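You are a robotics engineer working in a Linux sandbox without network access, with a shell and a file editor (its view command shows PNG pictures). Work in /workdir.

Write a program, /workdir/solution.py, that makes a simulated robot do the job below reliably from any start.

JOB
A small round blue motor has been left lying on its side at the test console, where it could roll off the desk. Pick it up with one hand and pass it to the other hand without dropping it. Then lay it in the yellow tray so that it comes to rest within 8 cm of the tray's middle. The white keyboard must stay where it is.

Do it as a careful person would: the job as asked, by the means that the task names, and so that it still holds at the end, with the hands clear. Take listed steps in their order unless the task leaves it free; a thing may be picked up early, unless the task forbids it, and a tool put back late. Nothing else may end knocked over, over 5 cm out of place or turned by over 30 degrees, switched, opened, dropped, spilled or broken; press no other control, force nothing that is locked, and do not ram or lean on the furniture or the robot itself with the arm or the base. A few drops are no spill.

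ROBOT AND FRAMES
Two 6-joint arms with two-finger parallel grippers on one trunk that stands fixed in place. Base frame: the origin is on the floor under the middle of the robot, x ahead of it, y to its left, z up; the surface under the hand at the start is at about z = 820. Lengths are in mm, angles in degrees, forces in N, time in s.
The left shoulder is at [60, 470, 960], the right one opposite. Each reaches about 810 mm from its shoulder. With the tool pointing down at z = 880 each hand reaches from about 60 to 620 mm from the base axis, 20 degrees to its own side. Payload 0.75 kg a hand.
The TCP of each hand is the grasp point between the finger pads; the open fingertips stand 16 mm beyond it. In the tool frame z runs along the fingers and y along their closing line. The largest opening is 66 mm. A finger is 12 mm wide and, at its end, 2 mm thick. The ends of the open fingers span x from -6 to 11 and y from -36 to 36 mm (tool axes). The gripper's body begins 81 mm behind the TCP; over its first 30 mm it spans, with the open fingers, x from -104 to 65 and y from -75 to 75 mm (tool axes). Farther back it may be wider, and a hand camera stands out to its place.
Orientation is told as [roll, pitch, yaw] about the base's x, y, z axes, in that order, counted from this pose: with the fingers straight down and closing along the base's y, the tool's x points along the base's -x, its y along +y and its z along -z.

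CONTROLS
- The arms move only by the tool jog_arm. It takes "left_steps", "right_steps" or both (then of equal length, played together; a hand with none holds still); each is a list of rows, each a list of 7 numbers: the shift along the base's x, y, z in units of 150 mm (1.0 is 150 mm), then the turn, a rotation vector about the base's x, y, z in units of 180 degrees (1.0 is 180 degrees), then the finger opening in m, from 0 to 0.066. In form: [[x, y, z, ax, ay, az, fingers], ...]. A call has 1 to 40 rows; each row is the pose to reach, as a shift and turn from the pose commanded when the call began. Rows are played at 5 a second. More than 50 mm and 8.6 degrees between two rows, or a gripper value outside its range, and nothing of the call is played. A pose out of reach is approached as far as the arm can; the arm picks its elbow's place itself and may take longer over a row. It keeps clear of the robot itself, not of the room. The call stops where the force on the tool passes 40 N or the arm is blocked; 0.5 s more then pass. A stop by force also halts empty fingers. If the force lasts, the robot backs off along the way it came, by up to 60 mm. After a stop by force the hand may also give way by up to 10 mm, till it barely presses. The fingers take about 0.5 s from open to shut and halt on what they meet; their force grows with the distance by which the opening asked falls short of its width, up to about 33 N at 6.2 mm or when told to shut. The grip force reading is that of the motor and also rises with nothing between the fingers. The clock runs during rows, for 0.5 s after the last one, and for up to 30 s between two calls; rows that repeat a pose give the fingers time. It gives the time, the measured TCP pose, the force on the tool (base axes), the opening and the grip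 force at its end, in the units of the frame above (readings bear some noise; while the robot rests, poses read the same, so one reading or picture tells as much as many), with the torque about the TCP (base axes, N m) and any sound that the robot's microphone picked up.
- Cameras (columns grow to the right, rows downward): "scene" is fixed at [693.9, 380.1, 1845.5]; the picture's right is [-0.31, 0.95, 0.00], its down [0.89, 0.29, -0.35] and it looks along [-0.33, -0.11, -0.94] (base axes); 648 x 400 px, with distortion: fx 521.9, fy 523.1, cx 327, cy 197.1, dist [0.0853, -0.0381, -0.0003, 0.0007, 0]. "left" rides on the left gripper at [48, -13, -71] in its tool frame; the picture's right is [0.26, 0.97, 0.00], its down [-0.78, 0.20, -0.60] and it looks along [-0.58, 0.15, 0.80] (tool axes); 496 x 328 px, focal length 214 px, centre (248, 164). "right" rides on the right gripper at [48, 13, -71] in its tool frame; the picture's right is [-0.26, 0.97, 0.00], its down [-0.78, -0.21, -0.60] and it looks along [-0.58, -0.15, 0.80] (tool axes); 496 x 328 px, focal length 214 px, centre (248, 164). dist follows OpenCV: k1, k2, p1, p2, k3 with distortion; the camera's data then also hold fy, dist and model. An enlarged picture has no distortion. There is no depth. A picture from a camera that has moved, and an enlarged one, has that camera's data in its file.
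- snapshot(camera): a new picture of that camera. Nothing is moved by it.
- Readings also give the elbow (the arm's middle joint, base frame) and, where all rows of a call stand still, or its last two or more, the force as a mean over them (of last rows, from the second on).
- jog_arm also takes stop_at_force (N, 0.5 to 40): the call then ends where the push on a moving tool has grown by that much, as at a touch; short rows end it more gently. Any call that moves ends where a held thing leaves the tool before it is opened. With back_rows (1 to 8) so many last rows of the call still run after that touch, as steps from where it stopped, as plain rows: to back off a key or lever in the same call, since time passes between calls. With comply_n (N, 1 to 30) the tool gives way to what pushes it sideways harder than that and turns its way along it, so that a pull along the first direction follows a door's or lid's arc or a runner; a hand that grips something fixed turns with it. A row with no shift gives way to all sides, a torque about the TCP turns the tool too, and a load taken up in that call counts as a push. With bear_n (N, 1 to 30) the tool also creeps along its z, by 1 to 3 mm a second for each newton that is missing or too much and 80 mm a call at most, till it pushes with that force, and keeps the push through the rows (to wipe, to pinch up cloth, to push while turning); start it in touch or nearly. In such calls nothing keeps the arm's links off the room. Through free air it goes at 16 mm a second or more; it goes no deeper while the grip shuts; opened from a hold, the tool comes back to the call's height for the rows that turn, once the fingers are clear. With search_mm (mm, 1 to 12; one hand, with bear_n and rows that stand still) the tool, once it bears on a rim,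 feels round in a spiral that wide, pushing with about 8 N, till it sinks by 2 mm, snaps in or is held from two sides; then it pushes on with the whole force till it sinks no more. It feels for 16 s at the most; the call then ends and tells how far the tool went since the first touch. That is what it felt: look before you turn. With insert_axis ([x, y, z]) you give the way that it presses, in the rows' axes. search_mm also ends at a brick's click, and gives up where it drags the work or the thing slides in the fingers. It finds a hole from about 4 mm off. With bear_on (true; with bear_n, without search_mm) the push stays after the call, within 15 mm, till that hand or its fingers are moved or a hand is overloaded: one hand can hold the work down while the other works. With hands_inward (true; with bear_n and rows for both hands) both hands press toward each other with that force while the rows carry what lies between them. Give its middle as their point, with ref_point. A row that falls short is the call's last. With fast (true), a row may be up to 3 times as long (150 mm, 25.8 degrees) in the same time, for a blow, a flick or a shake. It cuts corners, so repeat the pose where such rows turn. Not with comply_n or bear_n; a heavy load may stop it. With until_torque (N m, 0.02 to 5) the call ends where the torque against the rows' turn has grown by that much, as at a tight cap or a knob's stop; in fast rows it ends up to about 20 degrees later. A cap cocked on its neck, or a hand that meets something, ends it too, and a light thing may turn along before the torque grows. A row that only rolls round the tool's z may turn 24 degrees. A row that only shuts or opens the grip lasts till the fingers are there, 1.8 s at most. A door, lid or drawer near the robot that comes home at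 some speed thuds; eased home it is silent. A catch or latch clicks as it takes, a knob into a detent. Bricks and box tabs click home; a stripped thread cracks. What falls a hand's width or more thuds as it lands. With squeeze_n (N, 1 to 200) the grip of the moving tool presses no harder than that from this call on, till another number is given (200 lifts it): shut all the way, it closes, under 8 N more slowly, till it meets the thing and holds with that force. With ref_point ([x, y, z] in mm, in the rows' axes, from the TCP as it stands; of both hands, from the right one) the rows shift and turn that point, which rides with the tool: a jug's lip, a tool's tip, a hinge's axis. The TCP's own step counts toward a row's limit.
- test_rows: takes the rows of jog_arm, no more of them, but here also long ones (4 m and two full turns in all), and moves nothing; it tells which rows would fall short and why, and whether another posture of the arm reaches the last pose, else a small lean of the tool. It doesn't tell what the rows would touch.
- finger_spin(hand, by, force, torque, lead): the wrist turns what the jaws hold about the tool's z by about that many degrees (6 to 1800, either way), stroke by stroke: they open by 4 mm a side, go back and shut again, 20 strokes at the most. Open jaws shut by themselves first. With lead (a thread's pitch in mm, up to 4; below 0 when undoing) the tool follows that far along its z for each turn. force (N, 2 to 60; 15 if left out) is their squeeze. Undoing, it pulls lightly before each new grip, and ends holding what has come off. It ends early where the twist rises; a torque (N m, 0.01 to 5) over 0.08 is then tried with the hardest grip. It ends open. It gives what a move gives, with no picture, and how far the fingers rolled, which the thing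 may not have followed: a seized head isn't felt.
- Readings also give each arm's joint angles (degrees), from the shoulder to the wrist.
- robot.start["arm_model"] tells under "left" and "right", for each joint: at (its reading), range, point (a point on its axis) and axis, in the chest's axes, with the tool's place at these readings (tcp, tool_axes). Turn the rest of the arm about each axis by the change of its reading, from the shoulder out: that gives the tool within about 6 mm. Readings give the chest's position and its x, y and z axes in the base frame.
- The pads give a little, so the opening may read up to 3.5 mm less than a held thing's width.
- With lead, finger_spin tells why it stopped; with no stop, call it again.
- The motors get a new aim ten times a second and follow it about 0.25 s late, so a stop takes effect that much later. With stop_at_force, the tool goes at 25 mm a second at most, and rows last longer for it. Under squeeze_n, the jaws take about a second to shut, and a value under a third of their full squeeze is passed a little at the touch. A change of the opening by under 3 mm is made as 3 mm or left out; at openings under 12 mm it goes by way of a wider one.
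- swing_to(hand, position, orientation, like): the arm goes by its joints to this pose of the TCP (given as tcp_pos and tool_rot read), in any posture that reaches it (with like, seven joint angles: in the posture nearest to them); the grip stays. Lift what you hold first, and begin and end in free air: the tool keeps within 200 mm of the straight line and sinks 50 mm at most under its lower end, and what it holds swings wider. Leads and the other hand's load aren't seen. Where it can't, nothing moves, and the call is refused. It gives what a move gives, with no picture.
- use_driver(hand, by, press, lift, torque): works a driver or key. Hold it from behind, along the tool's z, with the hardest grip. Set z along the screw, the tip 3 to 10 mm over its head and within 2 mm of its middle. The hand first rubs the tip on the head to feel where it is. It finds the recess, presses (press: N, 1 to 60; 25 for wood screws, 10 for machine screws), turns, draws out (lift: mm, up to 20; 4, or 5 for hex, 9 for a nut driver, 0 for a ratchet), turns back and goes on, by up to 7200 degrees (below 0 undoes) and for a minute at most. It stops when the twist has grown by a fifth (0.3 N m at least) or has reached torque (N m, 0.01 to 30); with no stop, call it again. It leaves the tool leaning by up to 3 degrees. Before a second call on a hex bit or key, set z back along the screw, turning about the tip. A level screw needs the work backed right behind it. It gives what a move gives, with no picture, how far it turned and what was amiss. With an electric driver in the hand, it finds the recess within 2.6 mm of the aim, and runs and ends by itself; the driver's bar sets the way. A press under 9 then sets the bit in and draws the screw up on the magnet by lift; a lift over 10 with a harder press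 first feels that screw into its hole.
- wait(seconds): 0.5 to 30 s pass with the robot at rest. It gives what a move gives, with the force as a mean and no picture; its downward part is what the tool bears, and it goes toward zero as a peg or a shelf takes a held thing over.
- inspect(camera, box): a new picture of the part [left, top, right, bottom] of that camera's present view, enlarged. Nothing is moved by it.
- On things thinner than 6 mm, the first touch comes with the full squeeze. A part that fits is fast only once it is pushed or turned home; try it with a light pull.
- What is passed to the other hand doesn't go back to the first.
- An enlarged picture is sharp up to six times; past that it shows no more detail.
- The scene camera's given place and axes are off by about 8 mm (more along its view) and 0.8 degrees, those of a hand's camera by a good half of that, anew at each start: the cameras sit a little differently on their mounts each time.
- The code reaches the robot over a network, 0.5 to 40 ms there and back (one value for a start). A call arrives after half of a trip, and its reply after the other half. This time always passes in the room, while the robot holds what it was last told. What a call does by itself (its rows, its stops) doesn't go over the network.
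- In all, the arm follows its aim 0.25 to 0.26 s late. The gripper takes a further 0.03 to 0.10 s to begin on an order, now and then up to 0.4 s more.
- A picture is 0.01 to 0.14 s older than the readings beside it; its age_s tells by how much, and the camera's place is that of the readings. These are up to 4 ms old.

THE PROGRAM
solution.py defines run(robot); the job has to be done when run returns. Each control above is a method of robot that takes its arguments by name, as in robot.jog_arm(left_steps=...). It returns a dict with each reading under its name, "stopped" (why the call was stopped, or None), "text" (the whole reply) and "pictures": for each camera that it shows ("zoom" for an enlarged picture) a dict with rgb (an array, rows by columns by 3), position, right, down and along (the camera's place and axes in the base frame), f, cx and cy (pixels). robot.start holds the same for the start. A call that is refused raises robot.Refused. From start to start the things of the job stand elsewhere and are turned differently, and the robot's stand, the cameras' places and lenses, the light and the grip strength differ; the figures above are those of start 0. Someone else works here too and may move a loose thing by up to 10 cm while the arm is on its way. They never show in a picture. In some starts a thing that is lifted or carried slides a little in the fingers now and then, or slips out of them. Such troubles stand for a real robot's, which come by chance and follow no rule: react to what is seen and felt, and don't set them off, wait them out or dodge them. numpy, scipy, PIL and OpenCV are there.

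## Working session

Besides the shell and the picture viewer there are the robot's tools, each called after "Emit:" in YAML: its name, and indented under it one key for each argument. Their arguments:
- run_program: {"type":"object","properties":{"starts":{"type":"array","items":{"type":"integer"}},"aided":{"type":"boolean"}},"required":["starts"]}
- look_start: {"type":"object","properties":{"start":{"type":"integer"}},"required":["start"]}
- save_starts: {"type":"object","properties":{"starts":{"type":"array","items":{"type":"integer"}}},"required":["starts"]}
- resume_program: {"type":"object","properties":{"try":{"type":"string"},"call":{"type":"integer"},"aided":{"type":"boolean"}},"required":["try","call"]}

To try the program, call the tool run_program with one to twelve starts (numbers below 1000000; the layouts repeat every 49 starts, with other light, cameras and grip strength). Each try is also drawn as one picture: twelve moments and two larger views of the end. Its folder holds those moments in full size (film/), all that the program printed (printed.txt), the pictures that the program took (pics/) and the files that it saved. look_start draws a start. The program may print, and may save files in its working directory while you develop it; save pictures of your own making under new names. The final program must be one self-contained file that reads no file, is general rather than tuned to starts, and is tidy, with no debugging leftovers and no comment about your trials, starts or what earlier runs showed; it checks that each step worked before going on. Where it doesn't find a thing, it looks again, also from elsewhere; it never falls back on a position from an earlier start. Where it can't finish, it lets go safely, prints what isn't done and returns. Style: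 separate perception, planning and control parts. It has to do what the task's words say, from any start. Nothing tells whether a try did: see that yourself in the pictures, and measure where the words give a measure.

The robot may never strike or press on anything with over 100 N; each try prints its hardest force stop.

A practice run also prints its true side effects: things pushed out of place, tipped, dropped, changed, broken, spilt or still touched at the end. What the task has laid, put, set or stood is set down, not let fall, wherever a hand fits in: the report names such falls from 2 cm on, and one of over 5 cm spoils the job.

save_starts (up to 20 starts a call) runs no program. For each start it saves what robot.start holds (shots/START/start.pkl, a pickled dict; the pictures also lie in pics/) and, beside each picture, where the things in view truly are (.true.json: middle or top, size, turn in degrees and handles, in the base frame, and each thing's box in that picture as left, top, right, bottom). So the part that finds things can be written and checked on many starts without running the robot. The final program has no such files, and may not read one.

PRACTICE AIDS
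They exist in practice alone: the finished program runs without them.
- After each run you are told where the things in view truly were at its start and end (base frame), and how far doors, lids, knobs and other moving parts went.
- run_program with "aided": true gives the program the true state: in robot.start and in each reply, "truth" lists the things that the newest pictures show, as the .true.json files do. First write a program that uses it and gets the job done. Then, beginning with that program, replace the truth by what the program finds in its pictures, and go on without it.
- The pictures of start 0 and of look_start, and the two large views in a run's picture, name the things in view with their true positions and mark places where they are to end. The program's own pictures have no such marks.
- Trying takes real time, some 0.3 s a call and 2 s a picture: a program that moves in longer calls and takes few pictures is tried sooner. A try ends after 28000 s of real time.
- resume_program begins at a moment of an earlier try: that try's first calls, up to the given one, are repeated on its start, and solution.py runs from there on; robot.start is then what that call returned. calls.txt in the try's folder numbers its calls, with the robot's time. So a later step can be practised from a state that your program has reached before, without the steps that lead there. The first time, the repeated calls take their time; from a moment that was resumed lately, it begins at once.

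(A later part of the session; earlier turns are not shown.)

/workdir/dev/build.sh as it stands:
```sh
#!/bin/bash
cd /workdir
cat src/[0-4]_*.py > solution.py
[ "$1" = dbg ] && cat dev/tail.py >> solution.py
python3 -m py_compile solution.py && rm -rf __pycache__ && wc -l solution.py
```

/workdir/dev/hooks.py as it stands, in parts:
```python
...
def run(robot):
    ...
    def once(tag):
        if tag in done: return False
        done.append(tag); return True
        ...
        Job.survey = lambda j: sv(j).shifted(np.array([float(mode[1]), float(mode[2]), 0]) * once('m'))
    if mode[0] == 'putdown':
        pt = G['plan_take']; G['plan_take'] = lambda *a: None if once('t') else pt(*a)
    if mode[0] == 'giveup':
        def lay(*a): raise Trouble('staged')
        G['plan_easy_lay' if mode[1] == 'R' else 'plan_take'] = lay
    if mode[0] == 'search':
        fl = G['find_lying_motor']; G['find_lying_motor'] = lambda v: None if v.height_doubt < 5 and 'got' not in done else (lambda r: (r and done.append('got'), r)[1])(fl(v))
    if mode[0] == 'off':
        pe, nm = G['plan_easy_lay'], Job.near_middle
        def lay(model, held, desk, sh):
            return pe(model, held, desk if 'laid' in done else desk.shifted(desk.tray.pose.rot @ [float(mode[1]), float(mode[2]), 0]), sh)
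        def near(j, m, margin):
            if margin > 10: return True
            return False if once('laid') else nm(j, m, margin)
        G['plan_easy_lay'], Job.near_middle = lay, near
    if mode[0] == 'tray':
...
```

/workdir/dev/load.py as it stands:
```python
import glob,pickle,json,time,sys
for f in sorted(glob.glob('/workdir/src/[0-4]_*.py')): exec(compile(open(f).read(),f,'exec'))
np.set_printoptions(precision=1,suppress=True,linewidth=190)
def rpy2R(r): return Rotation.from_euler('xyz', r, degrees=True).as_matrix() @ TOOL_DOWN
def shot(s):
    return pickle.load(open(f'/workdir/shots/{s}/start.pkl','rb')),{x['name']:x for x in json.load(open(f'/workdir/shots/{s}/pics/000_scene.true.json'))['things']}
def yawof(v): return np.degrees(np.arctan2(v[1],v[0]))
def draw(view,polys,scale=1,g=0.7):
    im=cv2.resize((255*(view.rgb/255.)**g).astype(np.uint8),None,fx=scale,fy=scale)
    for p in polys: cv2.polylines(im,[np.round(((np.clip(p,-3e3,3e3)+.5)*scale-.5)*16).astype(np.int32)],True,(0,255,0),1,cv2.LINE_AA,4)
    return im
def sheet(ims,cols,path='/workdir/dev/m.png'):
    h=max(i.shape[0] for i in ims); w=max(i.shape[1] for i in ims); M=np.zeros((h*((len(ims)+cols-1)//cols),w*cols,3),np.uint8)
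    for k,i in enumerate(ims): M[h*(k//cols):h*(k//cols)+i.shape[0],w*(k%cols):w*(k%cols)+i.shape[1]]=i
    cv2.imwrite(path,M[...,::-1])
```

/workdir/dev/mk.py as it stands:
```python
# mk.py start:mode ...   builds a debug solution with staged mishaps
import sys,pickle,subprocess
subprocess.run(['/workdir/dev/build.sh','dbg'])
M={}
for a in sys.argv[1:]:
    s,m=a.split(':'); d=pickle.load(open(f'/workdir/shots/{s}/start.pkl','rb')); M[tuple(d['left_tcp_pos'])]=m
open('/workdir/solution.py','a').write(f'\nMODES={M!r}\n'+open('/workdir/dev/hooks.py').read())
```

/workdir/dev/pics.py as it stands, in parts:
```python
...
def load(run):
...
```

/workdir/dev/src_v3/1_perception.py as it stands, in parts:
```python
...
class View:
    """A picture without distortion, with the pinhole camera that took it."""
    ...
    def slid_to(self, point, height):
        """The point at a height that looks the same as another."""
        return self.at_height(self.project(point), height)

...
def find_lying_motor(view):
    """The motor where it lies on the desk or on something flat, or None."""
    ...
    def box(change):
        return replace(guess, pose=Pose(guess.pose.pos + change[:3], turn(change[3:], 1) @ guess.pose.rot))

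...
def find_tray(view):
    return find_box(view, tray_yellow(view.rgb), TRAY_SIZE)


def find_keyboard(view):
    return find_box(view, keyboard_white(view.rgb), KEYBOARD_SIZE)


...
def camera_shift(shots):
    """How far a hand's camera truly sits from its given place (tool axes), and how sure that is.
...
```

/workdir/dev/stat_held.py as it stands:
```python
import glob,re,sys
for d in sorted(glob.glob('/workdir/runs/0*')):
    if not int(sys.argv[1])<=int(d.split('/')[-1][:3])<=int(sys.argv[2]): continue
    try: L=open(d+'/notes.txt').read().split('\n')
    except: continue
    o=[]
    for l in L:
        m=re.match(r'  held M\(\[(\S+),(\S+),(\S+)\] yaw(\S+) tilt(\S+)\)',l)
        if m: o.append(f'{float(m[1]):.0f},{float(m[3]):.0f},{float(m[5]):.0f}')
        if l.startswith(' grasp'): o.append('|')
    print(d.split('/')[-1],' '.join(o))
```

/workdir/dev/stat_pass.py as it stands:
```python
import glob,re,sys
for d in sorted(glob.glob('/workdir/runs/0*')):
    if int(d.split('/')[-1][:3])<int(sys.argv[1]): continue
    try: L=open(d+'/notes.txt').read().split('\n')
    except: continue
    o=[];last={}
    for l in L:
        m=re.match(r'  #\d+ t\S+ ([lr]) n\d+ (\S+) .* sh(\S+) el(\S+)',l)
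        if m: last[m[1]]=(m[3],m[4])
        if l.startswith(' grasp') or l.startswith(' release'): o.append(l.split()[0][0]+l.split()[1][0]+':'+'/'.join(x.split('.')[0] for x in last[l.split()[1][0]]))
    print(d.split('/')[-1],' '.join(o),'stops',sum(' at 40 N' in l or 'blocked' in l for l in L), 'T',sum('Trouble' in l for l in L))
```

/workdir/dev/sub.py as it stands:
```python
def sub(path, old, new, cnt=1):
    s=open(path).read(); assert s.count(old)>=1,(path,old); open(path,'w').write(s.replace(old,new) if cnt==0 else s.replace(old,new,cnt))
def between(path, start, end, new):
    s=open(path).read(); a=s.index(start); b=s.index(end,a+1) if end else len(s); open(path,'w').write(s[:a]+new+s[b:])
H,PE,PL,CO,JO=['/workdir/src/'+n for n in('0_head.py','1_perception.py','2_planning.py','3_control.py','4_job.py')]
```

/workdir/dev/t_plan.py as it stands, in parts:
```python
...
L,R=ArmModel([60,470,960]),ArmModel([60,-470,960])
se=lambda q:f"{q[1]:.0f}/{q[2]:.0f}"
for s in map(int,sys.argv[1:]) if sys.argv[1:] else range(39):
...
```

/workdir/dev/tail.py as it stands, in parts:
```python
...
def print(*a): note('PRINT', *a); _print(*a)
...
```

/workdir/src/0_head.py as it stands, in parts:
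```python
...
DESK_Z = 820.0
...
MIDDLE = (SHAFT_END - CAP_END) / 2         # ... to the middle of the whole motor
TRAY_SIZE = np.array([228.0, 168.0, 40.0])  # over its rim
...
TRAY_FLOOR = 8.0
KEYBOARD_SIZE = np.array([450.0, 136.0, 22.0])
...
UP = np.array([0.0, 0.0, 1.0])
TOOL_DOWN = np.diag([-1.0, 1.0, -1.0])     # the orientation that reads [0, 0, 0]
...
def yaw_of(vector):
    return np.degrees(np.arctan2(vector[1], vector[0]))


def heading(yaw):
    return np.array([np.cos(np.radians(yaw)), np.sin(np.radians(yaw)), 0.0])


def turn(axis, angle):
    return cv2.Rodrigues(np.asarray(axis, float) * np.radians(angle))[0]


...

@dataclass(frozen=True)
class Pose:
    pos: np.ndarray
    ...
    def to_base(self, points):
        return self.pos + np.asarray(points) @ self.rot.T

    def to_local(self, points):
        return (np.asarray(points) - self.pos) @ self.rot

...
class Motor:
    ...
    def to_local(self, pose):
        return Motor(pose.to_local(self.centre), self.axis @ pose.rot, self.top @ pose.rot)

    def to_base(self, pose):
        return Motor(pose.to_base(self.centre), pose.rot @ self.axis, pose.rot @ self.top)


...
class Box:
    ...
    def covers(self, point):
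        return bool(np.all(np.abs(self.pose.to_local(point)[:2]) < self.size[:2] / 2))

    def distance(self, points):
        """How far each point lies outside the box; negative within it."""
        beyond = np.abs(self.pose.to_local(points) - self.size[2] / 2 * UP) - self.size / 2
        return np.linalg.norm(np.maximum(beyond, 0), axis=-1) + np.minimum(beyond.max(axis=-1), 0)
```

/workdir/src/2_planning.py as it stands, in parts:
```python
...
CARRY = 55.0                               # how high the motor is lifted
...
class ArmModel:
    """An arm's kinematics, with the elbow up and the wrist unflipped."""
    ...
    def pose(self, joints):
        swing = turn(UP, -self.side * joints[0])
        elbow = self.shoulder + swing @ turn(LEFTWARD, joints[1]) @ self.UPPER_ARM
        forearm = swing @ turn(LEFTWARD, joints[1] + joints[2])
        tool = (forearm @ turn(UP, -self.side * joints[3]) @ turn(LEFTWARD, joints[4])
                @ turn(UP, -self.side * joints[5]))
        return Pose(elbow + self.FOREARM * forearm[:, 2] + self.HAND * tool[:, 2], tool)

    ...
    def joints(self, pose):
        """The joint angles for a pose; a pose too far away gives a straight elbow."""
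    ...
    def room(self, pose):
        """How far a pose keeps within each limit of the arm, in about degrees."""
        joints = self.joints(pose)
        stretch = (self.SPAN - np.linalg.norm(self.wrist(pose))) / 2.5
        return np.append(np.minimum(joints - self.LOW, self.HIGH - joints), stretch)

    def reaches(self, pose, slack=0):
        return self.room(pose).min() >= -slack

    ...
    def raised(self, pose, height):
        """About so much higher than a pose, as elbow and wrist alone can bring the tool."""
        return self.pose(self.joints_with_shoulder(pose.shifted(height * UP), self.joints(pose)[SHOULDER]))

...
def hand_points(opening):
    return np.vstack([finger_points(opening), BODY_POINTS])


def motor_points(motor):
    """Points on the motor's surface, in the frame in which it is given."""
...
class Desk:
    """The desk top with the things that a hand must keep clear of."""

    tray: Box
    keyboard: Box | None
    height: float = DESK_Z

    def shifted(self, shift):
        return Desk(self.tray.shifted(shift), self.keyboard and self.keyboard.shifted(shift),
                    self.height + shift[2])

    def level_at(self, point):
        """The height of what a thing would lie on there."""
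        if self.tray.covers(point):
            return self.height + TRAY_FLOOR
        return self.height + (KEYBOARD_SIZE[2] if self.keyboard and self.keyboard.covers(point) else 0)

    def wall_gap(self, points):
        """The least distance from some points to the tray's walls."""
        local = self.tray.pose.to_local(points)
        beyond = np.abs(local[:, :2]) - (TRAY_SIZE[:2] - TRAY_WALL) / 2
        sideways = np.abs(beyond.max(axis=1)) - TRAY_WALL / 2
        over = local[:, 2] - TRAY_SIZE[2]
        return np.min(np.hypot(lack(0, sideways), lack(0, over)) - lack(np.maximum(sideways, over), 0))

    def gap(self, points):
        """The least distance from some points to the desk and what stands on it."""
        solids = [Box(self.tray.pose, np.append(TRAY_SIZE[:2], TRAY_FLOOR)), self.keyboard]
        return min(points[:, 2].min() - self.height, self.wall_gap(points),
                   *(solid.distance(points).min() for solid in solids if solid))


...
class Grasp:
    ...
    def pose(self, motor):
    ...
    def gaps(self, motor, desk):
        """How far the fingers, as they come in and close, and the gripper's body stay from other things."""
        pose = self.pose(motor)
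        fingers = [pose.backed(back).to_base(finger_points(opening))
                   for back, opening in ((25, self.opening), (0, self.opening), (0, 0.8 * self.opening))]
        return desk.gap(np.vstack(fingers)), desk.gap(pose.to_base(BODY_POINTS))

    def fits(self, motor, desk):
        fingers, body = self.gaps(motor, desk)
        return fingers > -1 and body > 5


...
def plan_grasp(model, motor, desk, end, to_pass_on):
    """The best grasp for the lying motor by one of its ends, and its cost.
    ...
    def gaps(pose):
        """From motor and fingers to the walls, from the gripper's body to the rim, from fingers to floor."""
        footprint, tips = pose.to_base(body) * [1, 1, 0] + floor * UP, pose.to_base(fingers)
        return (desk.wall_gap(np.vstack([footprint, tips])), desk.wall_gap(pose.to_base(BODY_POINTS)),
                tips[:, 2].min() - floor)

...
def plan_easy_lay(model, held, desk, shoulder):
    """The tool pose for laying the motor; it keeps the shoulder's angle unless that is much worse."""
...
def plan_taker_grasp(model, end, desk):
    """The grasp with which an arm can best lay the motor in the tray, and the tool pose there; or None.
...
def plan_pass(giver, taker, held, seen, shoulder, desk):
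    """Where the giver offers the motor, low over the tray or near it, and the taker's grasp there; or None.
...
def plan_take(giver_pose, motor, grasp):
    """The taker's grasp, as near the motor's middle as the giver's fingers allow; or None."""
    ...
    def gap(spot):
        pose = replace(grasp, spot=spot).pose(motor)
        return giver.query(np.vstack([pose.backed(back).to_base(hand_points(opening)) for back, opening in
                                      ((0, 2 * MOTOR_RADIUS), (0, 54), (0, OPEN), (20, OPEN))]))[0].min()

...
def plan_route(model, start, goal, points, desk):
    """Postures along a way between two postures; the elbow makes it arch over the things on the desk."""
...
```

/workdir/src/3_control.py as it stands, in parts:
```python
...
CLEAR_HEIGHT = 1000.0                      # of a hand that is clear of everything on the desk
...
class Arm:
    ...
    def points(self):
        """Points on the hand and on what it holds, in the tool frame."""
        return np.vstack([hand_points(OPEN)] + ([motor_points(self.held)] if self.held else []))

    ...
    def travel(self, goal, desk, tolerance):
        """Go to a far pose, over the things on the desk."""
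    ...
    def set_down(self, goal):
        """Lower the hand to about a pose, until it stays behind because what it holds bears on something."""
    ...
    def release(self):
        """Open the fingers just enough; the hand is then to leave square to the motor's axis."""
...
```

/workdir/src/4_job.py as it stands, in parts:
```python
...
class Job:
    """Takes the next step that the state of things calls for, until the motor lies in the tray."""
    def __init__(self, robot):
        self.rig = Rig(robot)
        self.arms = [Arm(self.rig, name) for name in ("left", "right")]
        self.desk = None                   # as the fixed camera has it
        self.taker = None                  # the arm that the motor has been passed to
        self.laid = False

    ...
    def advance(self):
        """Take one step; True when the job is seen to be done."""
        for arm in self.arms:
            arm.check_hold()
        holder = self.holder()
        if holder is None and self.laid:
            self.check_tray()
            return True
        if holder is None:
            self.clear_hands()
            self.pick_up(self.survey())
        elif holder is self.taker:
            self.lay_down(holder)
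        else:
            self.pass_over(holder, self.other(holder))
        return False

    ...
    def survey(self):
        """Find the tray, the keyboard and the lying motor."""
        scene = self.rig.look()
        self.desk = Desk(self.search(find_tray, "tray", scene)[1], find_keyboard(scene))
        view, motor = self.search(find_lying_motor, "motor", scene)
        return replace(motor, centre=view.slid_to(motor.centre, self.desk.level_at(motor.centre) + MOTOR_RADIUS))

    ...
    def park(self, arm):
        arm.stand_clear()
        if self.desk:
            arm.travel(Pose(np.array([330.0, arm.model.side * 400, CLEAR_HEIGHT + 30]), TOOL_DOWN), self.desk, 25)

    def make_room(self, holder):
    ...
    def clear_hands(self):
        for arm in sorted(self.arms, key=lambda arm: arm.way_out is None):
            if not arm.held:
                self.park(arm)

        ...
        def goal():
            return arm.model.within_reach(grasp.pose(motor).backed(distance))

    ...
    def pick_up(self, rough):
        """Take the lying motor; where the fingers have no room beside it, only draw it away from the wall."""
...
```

```bash
cd /workdir; python3 dev/stat_pass.py 28; python3 dev/stat_held.py 28 28; grep -B4 -A6 "at 40 N" runs/028_start294319/notes.txt | cut -c1-170; for d in runs/028*; do echo $d $(grep -c "find_motor_near -> None" $d/notes.txt) $(grep "camera_shift" $d/notes.txt | awk '{print $4}' | tr -d ')' | sort | head -1) $(grep -m1 "held M" $d/notes.txt | sed 's/.*drift//'); done
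```

```text
028_start100040 gl:49/52 gr:44/63 rl:50/50 rr:53/50 stops 0 T 0
028_start15569 gl:54/42 gr:50/52 rl:55/41 rr:50/59 stops 0 T 0
028_start217783 gl:57/38 gr:46/61 rl:57/38 rr:55/49 stops 0 T 0
028_start294319 gl:54/43 gr:53/49 rl:55/43 rr:62/37 stops 1 T 0
028_start38105 gl:56/38 gr:47/57 rl:57/39 rr:57/44 stops 0 T 0
028_start398064 gl:43/64 gr:50/54 rl:42/60 rr:57/49 stops 0 T 0
028_start48954 gl:48/55 gr:55/47 rl:48/53 rr:61/40 stops 0 T 0
028_start490030 gl:54/44 gr:42/64 rl:54/44 rr:42/76 stops 0 T 0
028_start604938 gl:60/34 gr:47/62 rl:60/35 rr:46/64 stops 0 T 0
028_start735034 gl:52/46 gr:45/54 rl:52/46 rr:44/66 stops 0 T 0
028_start841402 gl:38/73 gr:49/47 rl:48/53 rr:48/62 stops 0 T 0
028_start979989 gl:51/48 gr:51/47 rl:51/44 rr:51/56 stops 0 T 0
028_start100040 | 24,8,24 23,8,24 | -10,5,-34 -17,8,-33 -17,8,-33 -10,8,-38
028_start15569 | 21,10,25 21,10,26 | -6,8,-34 -6,8,-34 -6,9,-39
028_start217783 | 17,11,30 16,11,28 | -11,9,-34 -12,10,-32 -13,9,-32
028_start294319 | 22,10,25 22,10,24 | -2,8,-48 -3,8,-47 -2,8,-45
028_start38105 | 18,12,27 18,13,26 | -9,8,-35 -8,8,-35 -9,9,-36
028_start398064 | 23,6,21 23,6,21 | -7,6,-34 -7,8,-37 -10,5,-34
028_start48954 | 24,6,22 24,6,23 | -1,12,-53 -1,12,-53 0,12,-52
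028_start490030 | 21,10,28 21,11,27 | -8,7,-32 -9,10,-37 -2,5,-40
028_start604938 | 18,11,31 18,12,29 | -14,6,-26 -14,8,-29 -14,9,-32
028_start735034 | 22,9,24 21,10,25 | -8,5,-33 -9,4,-28 -10,3,-27
028_start841402 | 23,5,22 22,5,23 | -11,9,-34 -10,12,-39 -11,13,-41
028_start979989 | 22,7,22 21,8,24 | -8,6,-33 -8,6,-33 -9,6,-31
 travel right P([604.1,37.4,901.] z[6.9,3.5,-6.4]) DB([602.6,59.,820.] yaw80.3 up[0.,0.]) 12
 climb
  #39 t68.9 r n14 [594.6,44.3,1040.6] [10.3,-58.8,26.4] F[-11.7,-11.,-4.3] w43.6 g22.9 sh52.8 el28.0 
     err [-0.9,-0.6,11.1] dq [-0.03 -0.64 -0.49  0.37  0.39 -0.34] bias [-0.26  0.11] band [1.18 0.46] v 30.0
  #40 t71.8 r n11 [594.5,45.1,900.6] [5.2,-48.1,30.6] F[1.9,1.8,0.] w43.6 g22.7 sh63.2 el28.5 stopped in row 11 (right hand):  at 40 N (the readings are f
     err [-1.8,-0.7,-4.] dq [-0.04  0.01  0.34  0.69  0.4  -0.46] bias [-0.26  0.11] band [1.18 0.46] v 30.0
  #41 t72.5 r n0 [593.6,45.3,903.7] [5.4,-47.8,30.6] F[-22.7,-22.9,-5.1] w43.6 g22.4 sh63.1 el27.9 
  #42 t74.5 r n7 [602.6,35.3,893.4] [-6.6,-50.,36.8] F[-17.,-20.4,-7.] w43.6 g23.2 sh63.3 el30.7 
     err [-1.2,-1.8,-7.7] dq [-0.15  0.24  0.4   0.94  0.28 -0.68] bias [-0.26  0.19] band [1.18 0.45] v 30.0
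  #43 pic s right
  find_motor_near -> M([609.2,39.1,890.9] yaw-151.0 tilt-3.5)
runs/028_start100040 1 0.5778246 [-0.2,-9.,-3.9]
runs/028_start15569 0 0.66401845 [-6.4,-17.4,-1.8]
runs/028_start217783 0 0.697258 [11.3,-1.9,9.9]
runs/028_start294319 0 0.69056636 [0.1,-4.1,-4.2]
runs/028_start38105 0 0.7186313 [1.7,-7.9,5.]
runs/028_start398064 0 0.6515347 [5.5,12.,7.7]
runs/028_start48954 0 0.69053286 [17.5,-8.6,-3.1]
runs/028_start490030 0 0.65117913 [-8.7,-7.2,-0.2]
runs/028_start604938 1 0.65779644 [-8.6,-11.3,6.4]
runs/028_start735034 0 0.6630647 [-1.1,-3.3,-0.6]
runs/028_start841402 0 0.67439216 [-10.8,-15.4,-8.1]
runs/028_start979989 0 0.6525514 [-7.,-12.7,-0.3]
```

```bash
cd /workdir && grep -B3 "find_motor_near -> None" runs/028_start100040/notes.txt runs/028_start604938/notes.txt | cut -c1-170; cat dev/t_scene.py; python3 -m pyflakes --version; python3 -m pycodestyle --version; python3 --version; python3 -c "
import json
for t in json.load(open('shots/0/pics/000_scene.true.json'))['things']: print(t)
for s in range(39):
    for t in json.load(open(f'shots/{s}/pics/000_scene.true.json'))['things']:
        if t['name']=='enter key': print(t); raise SystemExit
" | cut -c1-260
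```

```text
runs/028_start100040/notes.txt-  #45 pic s scene
runs/028_start100040/notes.txt-  find_tray -> B([540.3,26.,820.] yaw-2.4 up[0.,0.])
runs/028_start100040/notes.txt-  #46 pic i scene
runs/028_start100040/notes.txt:  find_motor_near -> None
--
runs/028_start604938/notes.txt-  #38 pic s scene
runs/028_start604938/notes.txt-  find_tray -> B([544.8,-3.2,820.] yaw-1.2 up[0.,0.])
runs/028_start604938/notes.txt-  #39 pic i scene
runs/028_start604938/notes.txt:  find_motor_near -> None
exec(open('/workdir/dev/t_blobs.py').read().split("if __name__=='__main__':\n  R=")[0])
for name,pic,c0 in scenes():
    v=View(pic); m=find_lying_motor(v)
    e=None if m is None else np.linalg.norm((m.centre-c0)[:2])
    print(name,'NONE' if m is None else f'{e:.0f}/{yaw_of(m.axis):.0f}',end='; ')
Python 3.13.15
{'name': 'small motor', 'centre': [614.0, 184.0, 863.0], 'size': [98.0, 43.0, 44.0], 'yaw': -90.0, 'tilt': 3, 'foot_top_z': [840.0, 886.0], 'box': [214, 298, 271, 333]}
{'name': 'hold tray', 'centre': [487.0, -38.0, 840.0], 'size': [220.0, 160.0, 40.0], 'yaw': 16.0, 'tilt': 0, 'foot_top_z': [820.0, 860.0], 'box': [105, 162, 211, 279]}
{'name': 'keyboard', 'centre': [635.0, 330.0, 833.0], 'size': [450.0, 136.0, 25.0], 'yaw': -94.0, 'tilt': 0, 'foot_top_z': [820.0, 845.0], 'box': [184, 273, 441, 402]}
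{'name': 'mouse', 'centre': [475.0, 620.0, 836.0], 'size': [62.0, 108.0, 32.0], 'yaw': -90.0, 'tilt': 0, 'foot_top_z': [820.0, 852.0], 'box': [468, 291, 504, 349]}
{'name': 'crimping pliers', 'centre': [498.0, -303.0, 828.0], 'size': [235.0, 48.0, 17.0], 'yaw': 82.0, 'tilt': 0, 'foot_top_z': [820.0, 837.0], 'box': [-9, 167, 93, 208]}
{'name': 'blue pliers handle', 'centre': [476.0, -327.0, 828.0], 'moves': 'turns', 'axis': [0.0, 0.0, -1.0], 'pivot': [496.0, -260.0, 819.0], 'now': 0.0, 'shut_open': [0.0, 16.0], 'box': [-2, 146, 92, 213]}
{'name': 'signal lead', 'centre': [721.0, -321.0, 851.0], 'corners': [[980.0, -390.0, 960.0], [633.0, -176.0, 823.0], [573.0, -309.0, 823.0], [929.0, -415.0, 952.0]], 'top_z': 962.0, 'box': [-10, 218, 70, 302]}
{'name': 'enter key', 'centre': [549.0, 323.0, 841.0], 'handles': [[549.0, 323.0, 843.0]], 'moves': 'slides', 'axis': [0.06, 0.0, -1.0], 'now': -0.0, 'shut_open': [0.0, 4.0], 'box': [390, 248, 407, 264]}
python3.13: No module named pyflakes
python3.13: No module named pycodestyle
```

Emit:
save_starts:
  starts: [4900,4901,4902,4903,4904,4905,4906,4907,4908,4909,4910,4911,4912,4913,4914,4915,4916,4917,4918,4919]

```text
shots/4900: start.pkl, pics/000_scene.true.json, pics/000_right.true.json, pics/000_left.true.json
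shots/4901: start.pkl, pics/000_scene.true.json, pics/000_right.true.json, pics/000_left.true.json
shots/4902: start.pkl, pics/000_scene.true.json, pics/000_right.true.json, pics/000_left.true.json
shots/4903: start.pkl, pics/000_scene.true.json, pics/000_right.true.json, pics/000_left.true.json
shots/4904: start.pkl, pics/000_scene.true.json, pics/000_right.true.json, pics/000_left.true.json
shots/4905: start.pkl, pics/000_scene.true.json, pics/000_right.true.json, pics/000_left.true.json
shots/4906: start.pkl, pics/000_scene.true.json, pics/000_right.true.json, pics/000_left.true.json
shots/4907: start.pkl, pics/000_scene.true.json, pics/000_right.true.json, pics/000_left.true.json
shots/4908: start.pkl, pics/000_scene.true.json, pics/000_right.true.json, pics/000_left.true.json
shots/4909: start.pkl, pics/000_scene.true.json, pics/000_right.true.json, pics/000_left.true.json
shots/4910: start.pkl, pics/000_scene.true.json, pics/000_right.true.json, pics/000_left.true.json
shots/4911: start.pkl, pics/000_scene.true.json, pics/000_right.true.json, pics/000_left.true.json
shots/4912: start.pkl, pics/000_scene.true.json, pics/000_right.true.json, pics/000_left.true.json
shots/4913: start.pkl, pics/000_scene.true.json, pics/000_right.true.json, pics/000_left.true.json
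shots/4914: start.pkl, pics/000_scene.true.json, pics/000_right.true.json, pics/000_left.true.json
shots/4915: start.pkl, pics/000_scene.true.json, pics/000_right.true.json, pics/000_left.true.json
shots/4916: start.pkl, pics/000_scene.true.json, pics/000_right.true.json, pics/000_left.true.json
shots/4917: start.pkl, pics/000_scene.true.json, pics/000_right.true.json, pics/000_left.true.json
shots/4918: start.pkl, pics/000_scene.true.json, pics/000_right.true.json, pics/000_left.true.json
shots/4919: start.pkl, pics/000_scene.true.json, pics/000_right.true.json, pics/000_left.true.json
```

Emit:
save_starts:
  starts: [4920,4921,4922,4923,4924,4925,4926,4927,4928,4929,4930,4931,4932,4933,4934,4935,4936,4937,4938,9800]

```text
shots/4920: start.pkl, pics/000_scene.true.json, pics/000_right.true.json, pics/000_left.true.json
shots/4921: start.pkl, pics/000_scene.true.json, pics/000_right.true.json, pics/000_left.true.json
shots/4922: start.pkl, pics/000_scene.true.json, pics/000_right.true.json, pics/000_left.true.json
shots/4923: start.pkl, pics/000_scene.true.json, pics/000_right.true.json, pics/000_left.true.json
shots/4924: start.pkl, pics/000_scene.true.json, pics/000_right.true.json, pics/000_left.true.json
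shots/4925: start.pkl, pics/000_scene.true.json, pics/000_right.true.json, pics/000_left.true.json
shots/4926: start.pkl, pics/000_scene.true.json, pics/000_right.true.json, pics/000_left.true.json
shots/4927: start.pkl, pics/000_scene.true.json, pics/000_right.true.json, pics/000_left.true.json
shots/4928: start.pkl, pics/000_scene.true.json, pics/000_right.true.json, pics/000_left.true.json
shots/4929: start.pkl, pics/000_scene.true.json, pics/000_right.true.json, pics/000_left.true.json
shots/4930: start.pkl, pics/000_scene.true.json, pics/000_right.true.json, pics/000_left.true.json
shots/4931: start.pkl, pics/000_scene.true.json, pics/000_right.true.json, pics/000_left.true.json
shots/4932: start.pkl, pics/000_scene.true.json, pics/000_right.true.json, pics/000_left.true.json
shots/4933: start.pkl, pics/000_scene.true.json, pics/000_right.true.json, pics/000_left.true.json
shots/4934: start.pkl, pics/000_scene.true.json, pics/000_right.true.json, pics/000_left.true.json
shots/4935: start.pkl, pics/000_scene.true.json, pics/000_right.true.json, pics/000_left.true.json
shots/4936: start.pkl, pics/000_scene.true.json, pics/000_right.true.json, pics/000_left.true.json
shots/4937: start.pkl, pics/000_scene.true.json, pics/000_right.true.json, pics/000_left.true.json
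shots/4938: start.pkl, pics/000_scene.true.json, pics/000_right.true.json, pics/000_left.true.json
shots/9800: start.pkl, pics/000_scene.true.json, pics/000_right.true.json, pics/000_left.true.json
```

Emit:
save_starts:
  starts: [9801,9802,9803,9804,9805,9806,9807,9808,9809,9810,9811,9812,9813,9814,9815,9816,9817,9818,9819,9820]

```text
shots/9801: start.pkl, pics/000_scene.true.json, pics/000_right.true.json, pics/000_left.true.json
shots/9802: start.pkl, pics/000_scene.true.json, pics/000_right.true.json, pics/000_left.true.json
shots/9803: start.pkl, pics/000_scene.true.json, pics/000_right.true.json, pics/000_left.true.json
shots/9804: start.pkl, pics/000_scene.true.json, pics/000_right.true.json, pics/000_left.true.json
shots/9805: start.pkl, pics/000_scene.true.json, pics/000_right.true.json, pics/000_left.true.json
shots/9806: start.pkl, pics/000_scene.true.json, pics/000_right.true.json, pics/000_left.true.json
shots/9807: start.pkl, pics/000_scene.true.json, pics/000_right.true.json, pics/000_left.true.json
shots/9808: start.pkl, pics/000_scene.true.json, pics/000_right.true.json, pics/000_left.true.json
shots/9809: start.pkl, pics/000_scene.true.json, pics/000_right.true.json, pics/000_left.true.json
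shots/9810: start.pkl, pics/000_scene.true.json, pics/000_right.true.json, pics/000_left.true.json
shots/9811: start.pkl, pics/000_scene.true.json, pics/000_right.true.json, pics/000_left.true.json
shots/9812: start.pkl, pics/000_scene.true.json, pics/000_right.true.json, pics/000_left.true.json
shots/9813: start.pkl, pics/000_scene.true.json, pics/000_right.true.json, pics/000_left.true.json
shots/9814: start.pkl, pics/000_scene.true.json, pics/000_right.true.json, pics/000_left.true.json
shots/9815: start.pkl, pics/000_scene.true.json, pics/000_right.true.json, pics/000_left.true.json
shots/9816: start.pkl, pics/000_scene.true.json, pics/000_right.true.json, pics/000_left.true.json
shots/9817: start.pkl, pics/000_scene.true.json, pics/000_right.true.json, pics/000_left.true.json
shots/9818: start.pkl, pics/000_scene.true.json, pics/000_right.true.json, pics/000_left.true.json
shots/9819: start.pkl, pics/000_scene.true.json, pics/000_right.true.json, pics/000_left.true.json
shots/9820: start.pkl, pics/000_scene.true.json, pics/000_right.true.json, pics/000_left.true.json
```

Emit:
save_starts:
  starts: [9821,9822,9823,9824,9825,9826,9827,9828,9829,9830,9831,9832,9833,9834,9835,9836,9837,9838,14733,14735]

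```text
shots/9821: start.pkl, pics/000_scene.true.json, pics/000_right.true.json, pics/000_left.true.json
shots/9822: start.pkl, pics/000_scene.true.json, pics/000_right.true.json, pics/000_left.true.json
shots/9823: start.pkl, pics/000_scene.true.json, pics/000_right.true.json, pics/000_left.true.json
shots/9824: start.pkl, pics/000_scene.true.json, pics/000_right.true.json, pics/000_left.true.json
shots/9825: start.pkl, pics/000_scene.true.json, pics/000_right.true.json, pics/000_left.true.json
shots/9826: start.pkl, pics/000_scene.true.json, pics/000_right.true.json, pics/000_left.true.json
shots/9827: start.pkl, pics/000_scene.true.json, pics/000_right.true.json, pics/000_left.true.json
shots/9828: start.pkl, pics/000_scene.true.json, pics/000_right.true.json, pics/000_left.true.json
shots/9829: start.pkl, pics/000_scene.true.json, pics/000_right.true.json, pics/000_left.true.json
shots/9830: start.pkl, pics/000_scene.true.json, pics/000_right.true.json, pics/000_left.true.json
shots/9831: start.pkl, pics/000_scene.true.json, pics/000_right.true.json, pics/000_left.true.json
shots/9832: start.pkl, pics/000_scene.true.json, pics/000_right.true.json, pics/000_left.true.json
shots/9833: start.pkl, pics/000_scene.true.json, pics/000_right.true.json, pics/000_left.true.json
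shots/9834: start.pkl, pics/000_scene.true.json, pics/000_right.true.json, pics/000_left.true.json
shots/9835: start.pkl, pics/000_scene.true.json, pics/000_right.true.json, pics/000_left.true.json
shots/9836: start.pkl, pics/000_scene.true.json, pics/000_right.true.json, pics/000_left.true.json
shots/9837: start.pkl, pics/000_scene.true.json, pics/000_right.true.json, pics/000_left.true.json
shots/9838: start.pkl, pics/000_scene.true.json, pics/000_right.true.json, pics/000_left.true.json
shots/14733: start.pkl, pics/000_scene.true.json, pics/000_right.true.json, pics/000_left.true.json
shots/14735: start.pkl, pics/000_scene.true.json, pics/000_right.true.json, pics/000_left.true.json
```

```bash
cd /workdir && cat > dev/t_many.py <<'E'
exec(open('/workdir/dev/load.py').read())
import os
S=sorted(int(s) for s in os.listdir('/workdir/shots') if int(s)>=int(sys.argv[1]))
E=[]
for s in S:
    d,T=shot(s); v=View(d['pictures']['scene']); m,t,k=find_lying_motor(v),find_tray(v),find_keyboard(v)
    sc=[]
    for h in('left','right'):
        P=Pose(np.array(d[h+'_tcp_pos']),rpy2R(d[h+'_tool_rot'])); sh,score=camera_shift([(View(d['pictures'][h]),P,d[h+'_gripper_width'])]); sc.append(score)
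    if None in(m,t,k): print(s,'MISSING',m is None,t is None,k is None,v.rgb.mean(axis=(0,1))); continue
    mc=v.slid_to(m.centre,863)+MIDDLE*m.axis
    em,et,ek=(mc-T['small motor']['centre'])[:2],(t.pose.pos-T['hold tray']['centre'])[:2],(k.pose.pos-T['keyboard']['centre'])[:2]
    dy=[(yaw_of(m.axis)-T['small motor']['yaw']+180)%360-180,(yaw_of(t.pose.rot[:,0])-T['hold tray']['yaw']+90)%180-90,(yaw_of(k.pose.rot[:,0])-T['keyboard']['yaw']+90)%180-90]
    row=[np.linalg.norm(em),np.linalg.norm(et-em),np.linalg.norm(ek-em),*np.abs(dy),*sc,v.rgb.mean()]; E.append(row)
    if row[0]>38 or row[1]>14 or row[2]>20 or max(np.abs(dy))>8 or min(sc)<0.5: print(s,np.round(row,2).tolist())
E=np.array(E); np.set_printoptions(precision=2); print(len(E),'\nmax',E.max(0),'\nmin',E.min(0),'\nmed',np.median(E,0))
E
python3 dev/t_many.py 100
```

```text
80 
max [37.51  9.17  8.61  3.46  1.29  1.2   0.98  0.96 95.66] 
min [ 2.33  0.46  0.05  0.02  0.    0.02  0.75  0.74 50.3 ] 
med [11.55  2.85  2.58  0.62  0.39  0.32  0.9   0.93 78.3 ]
```

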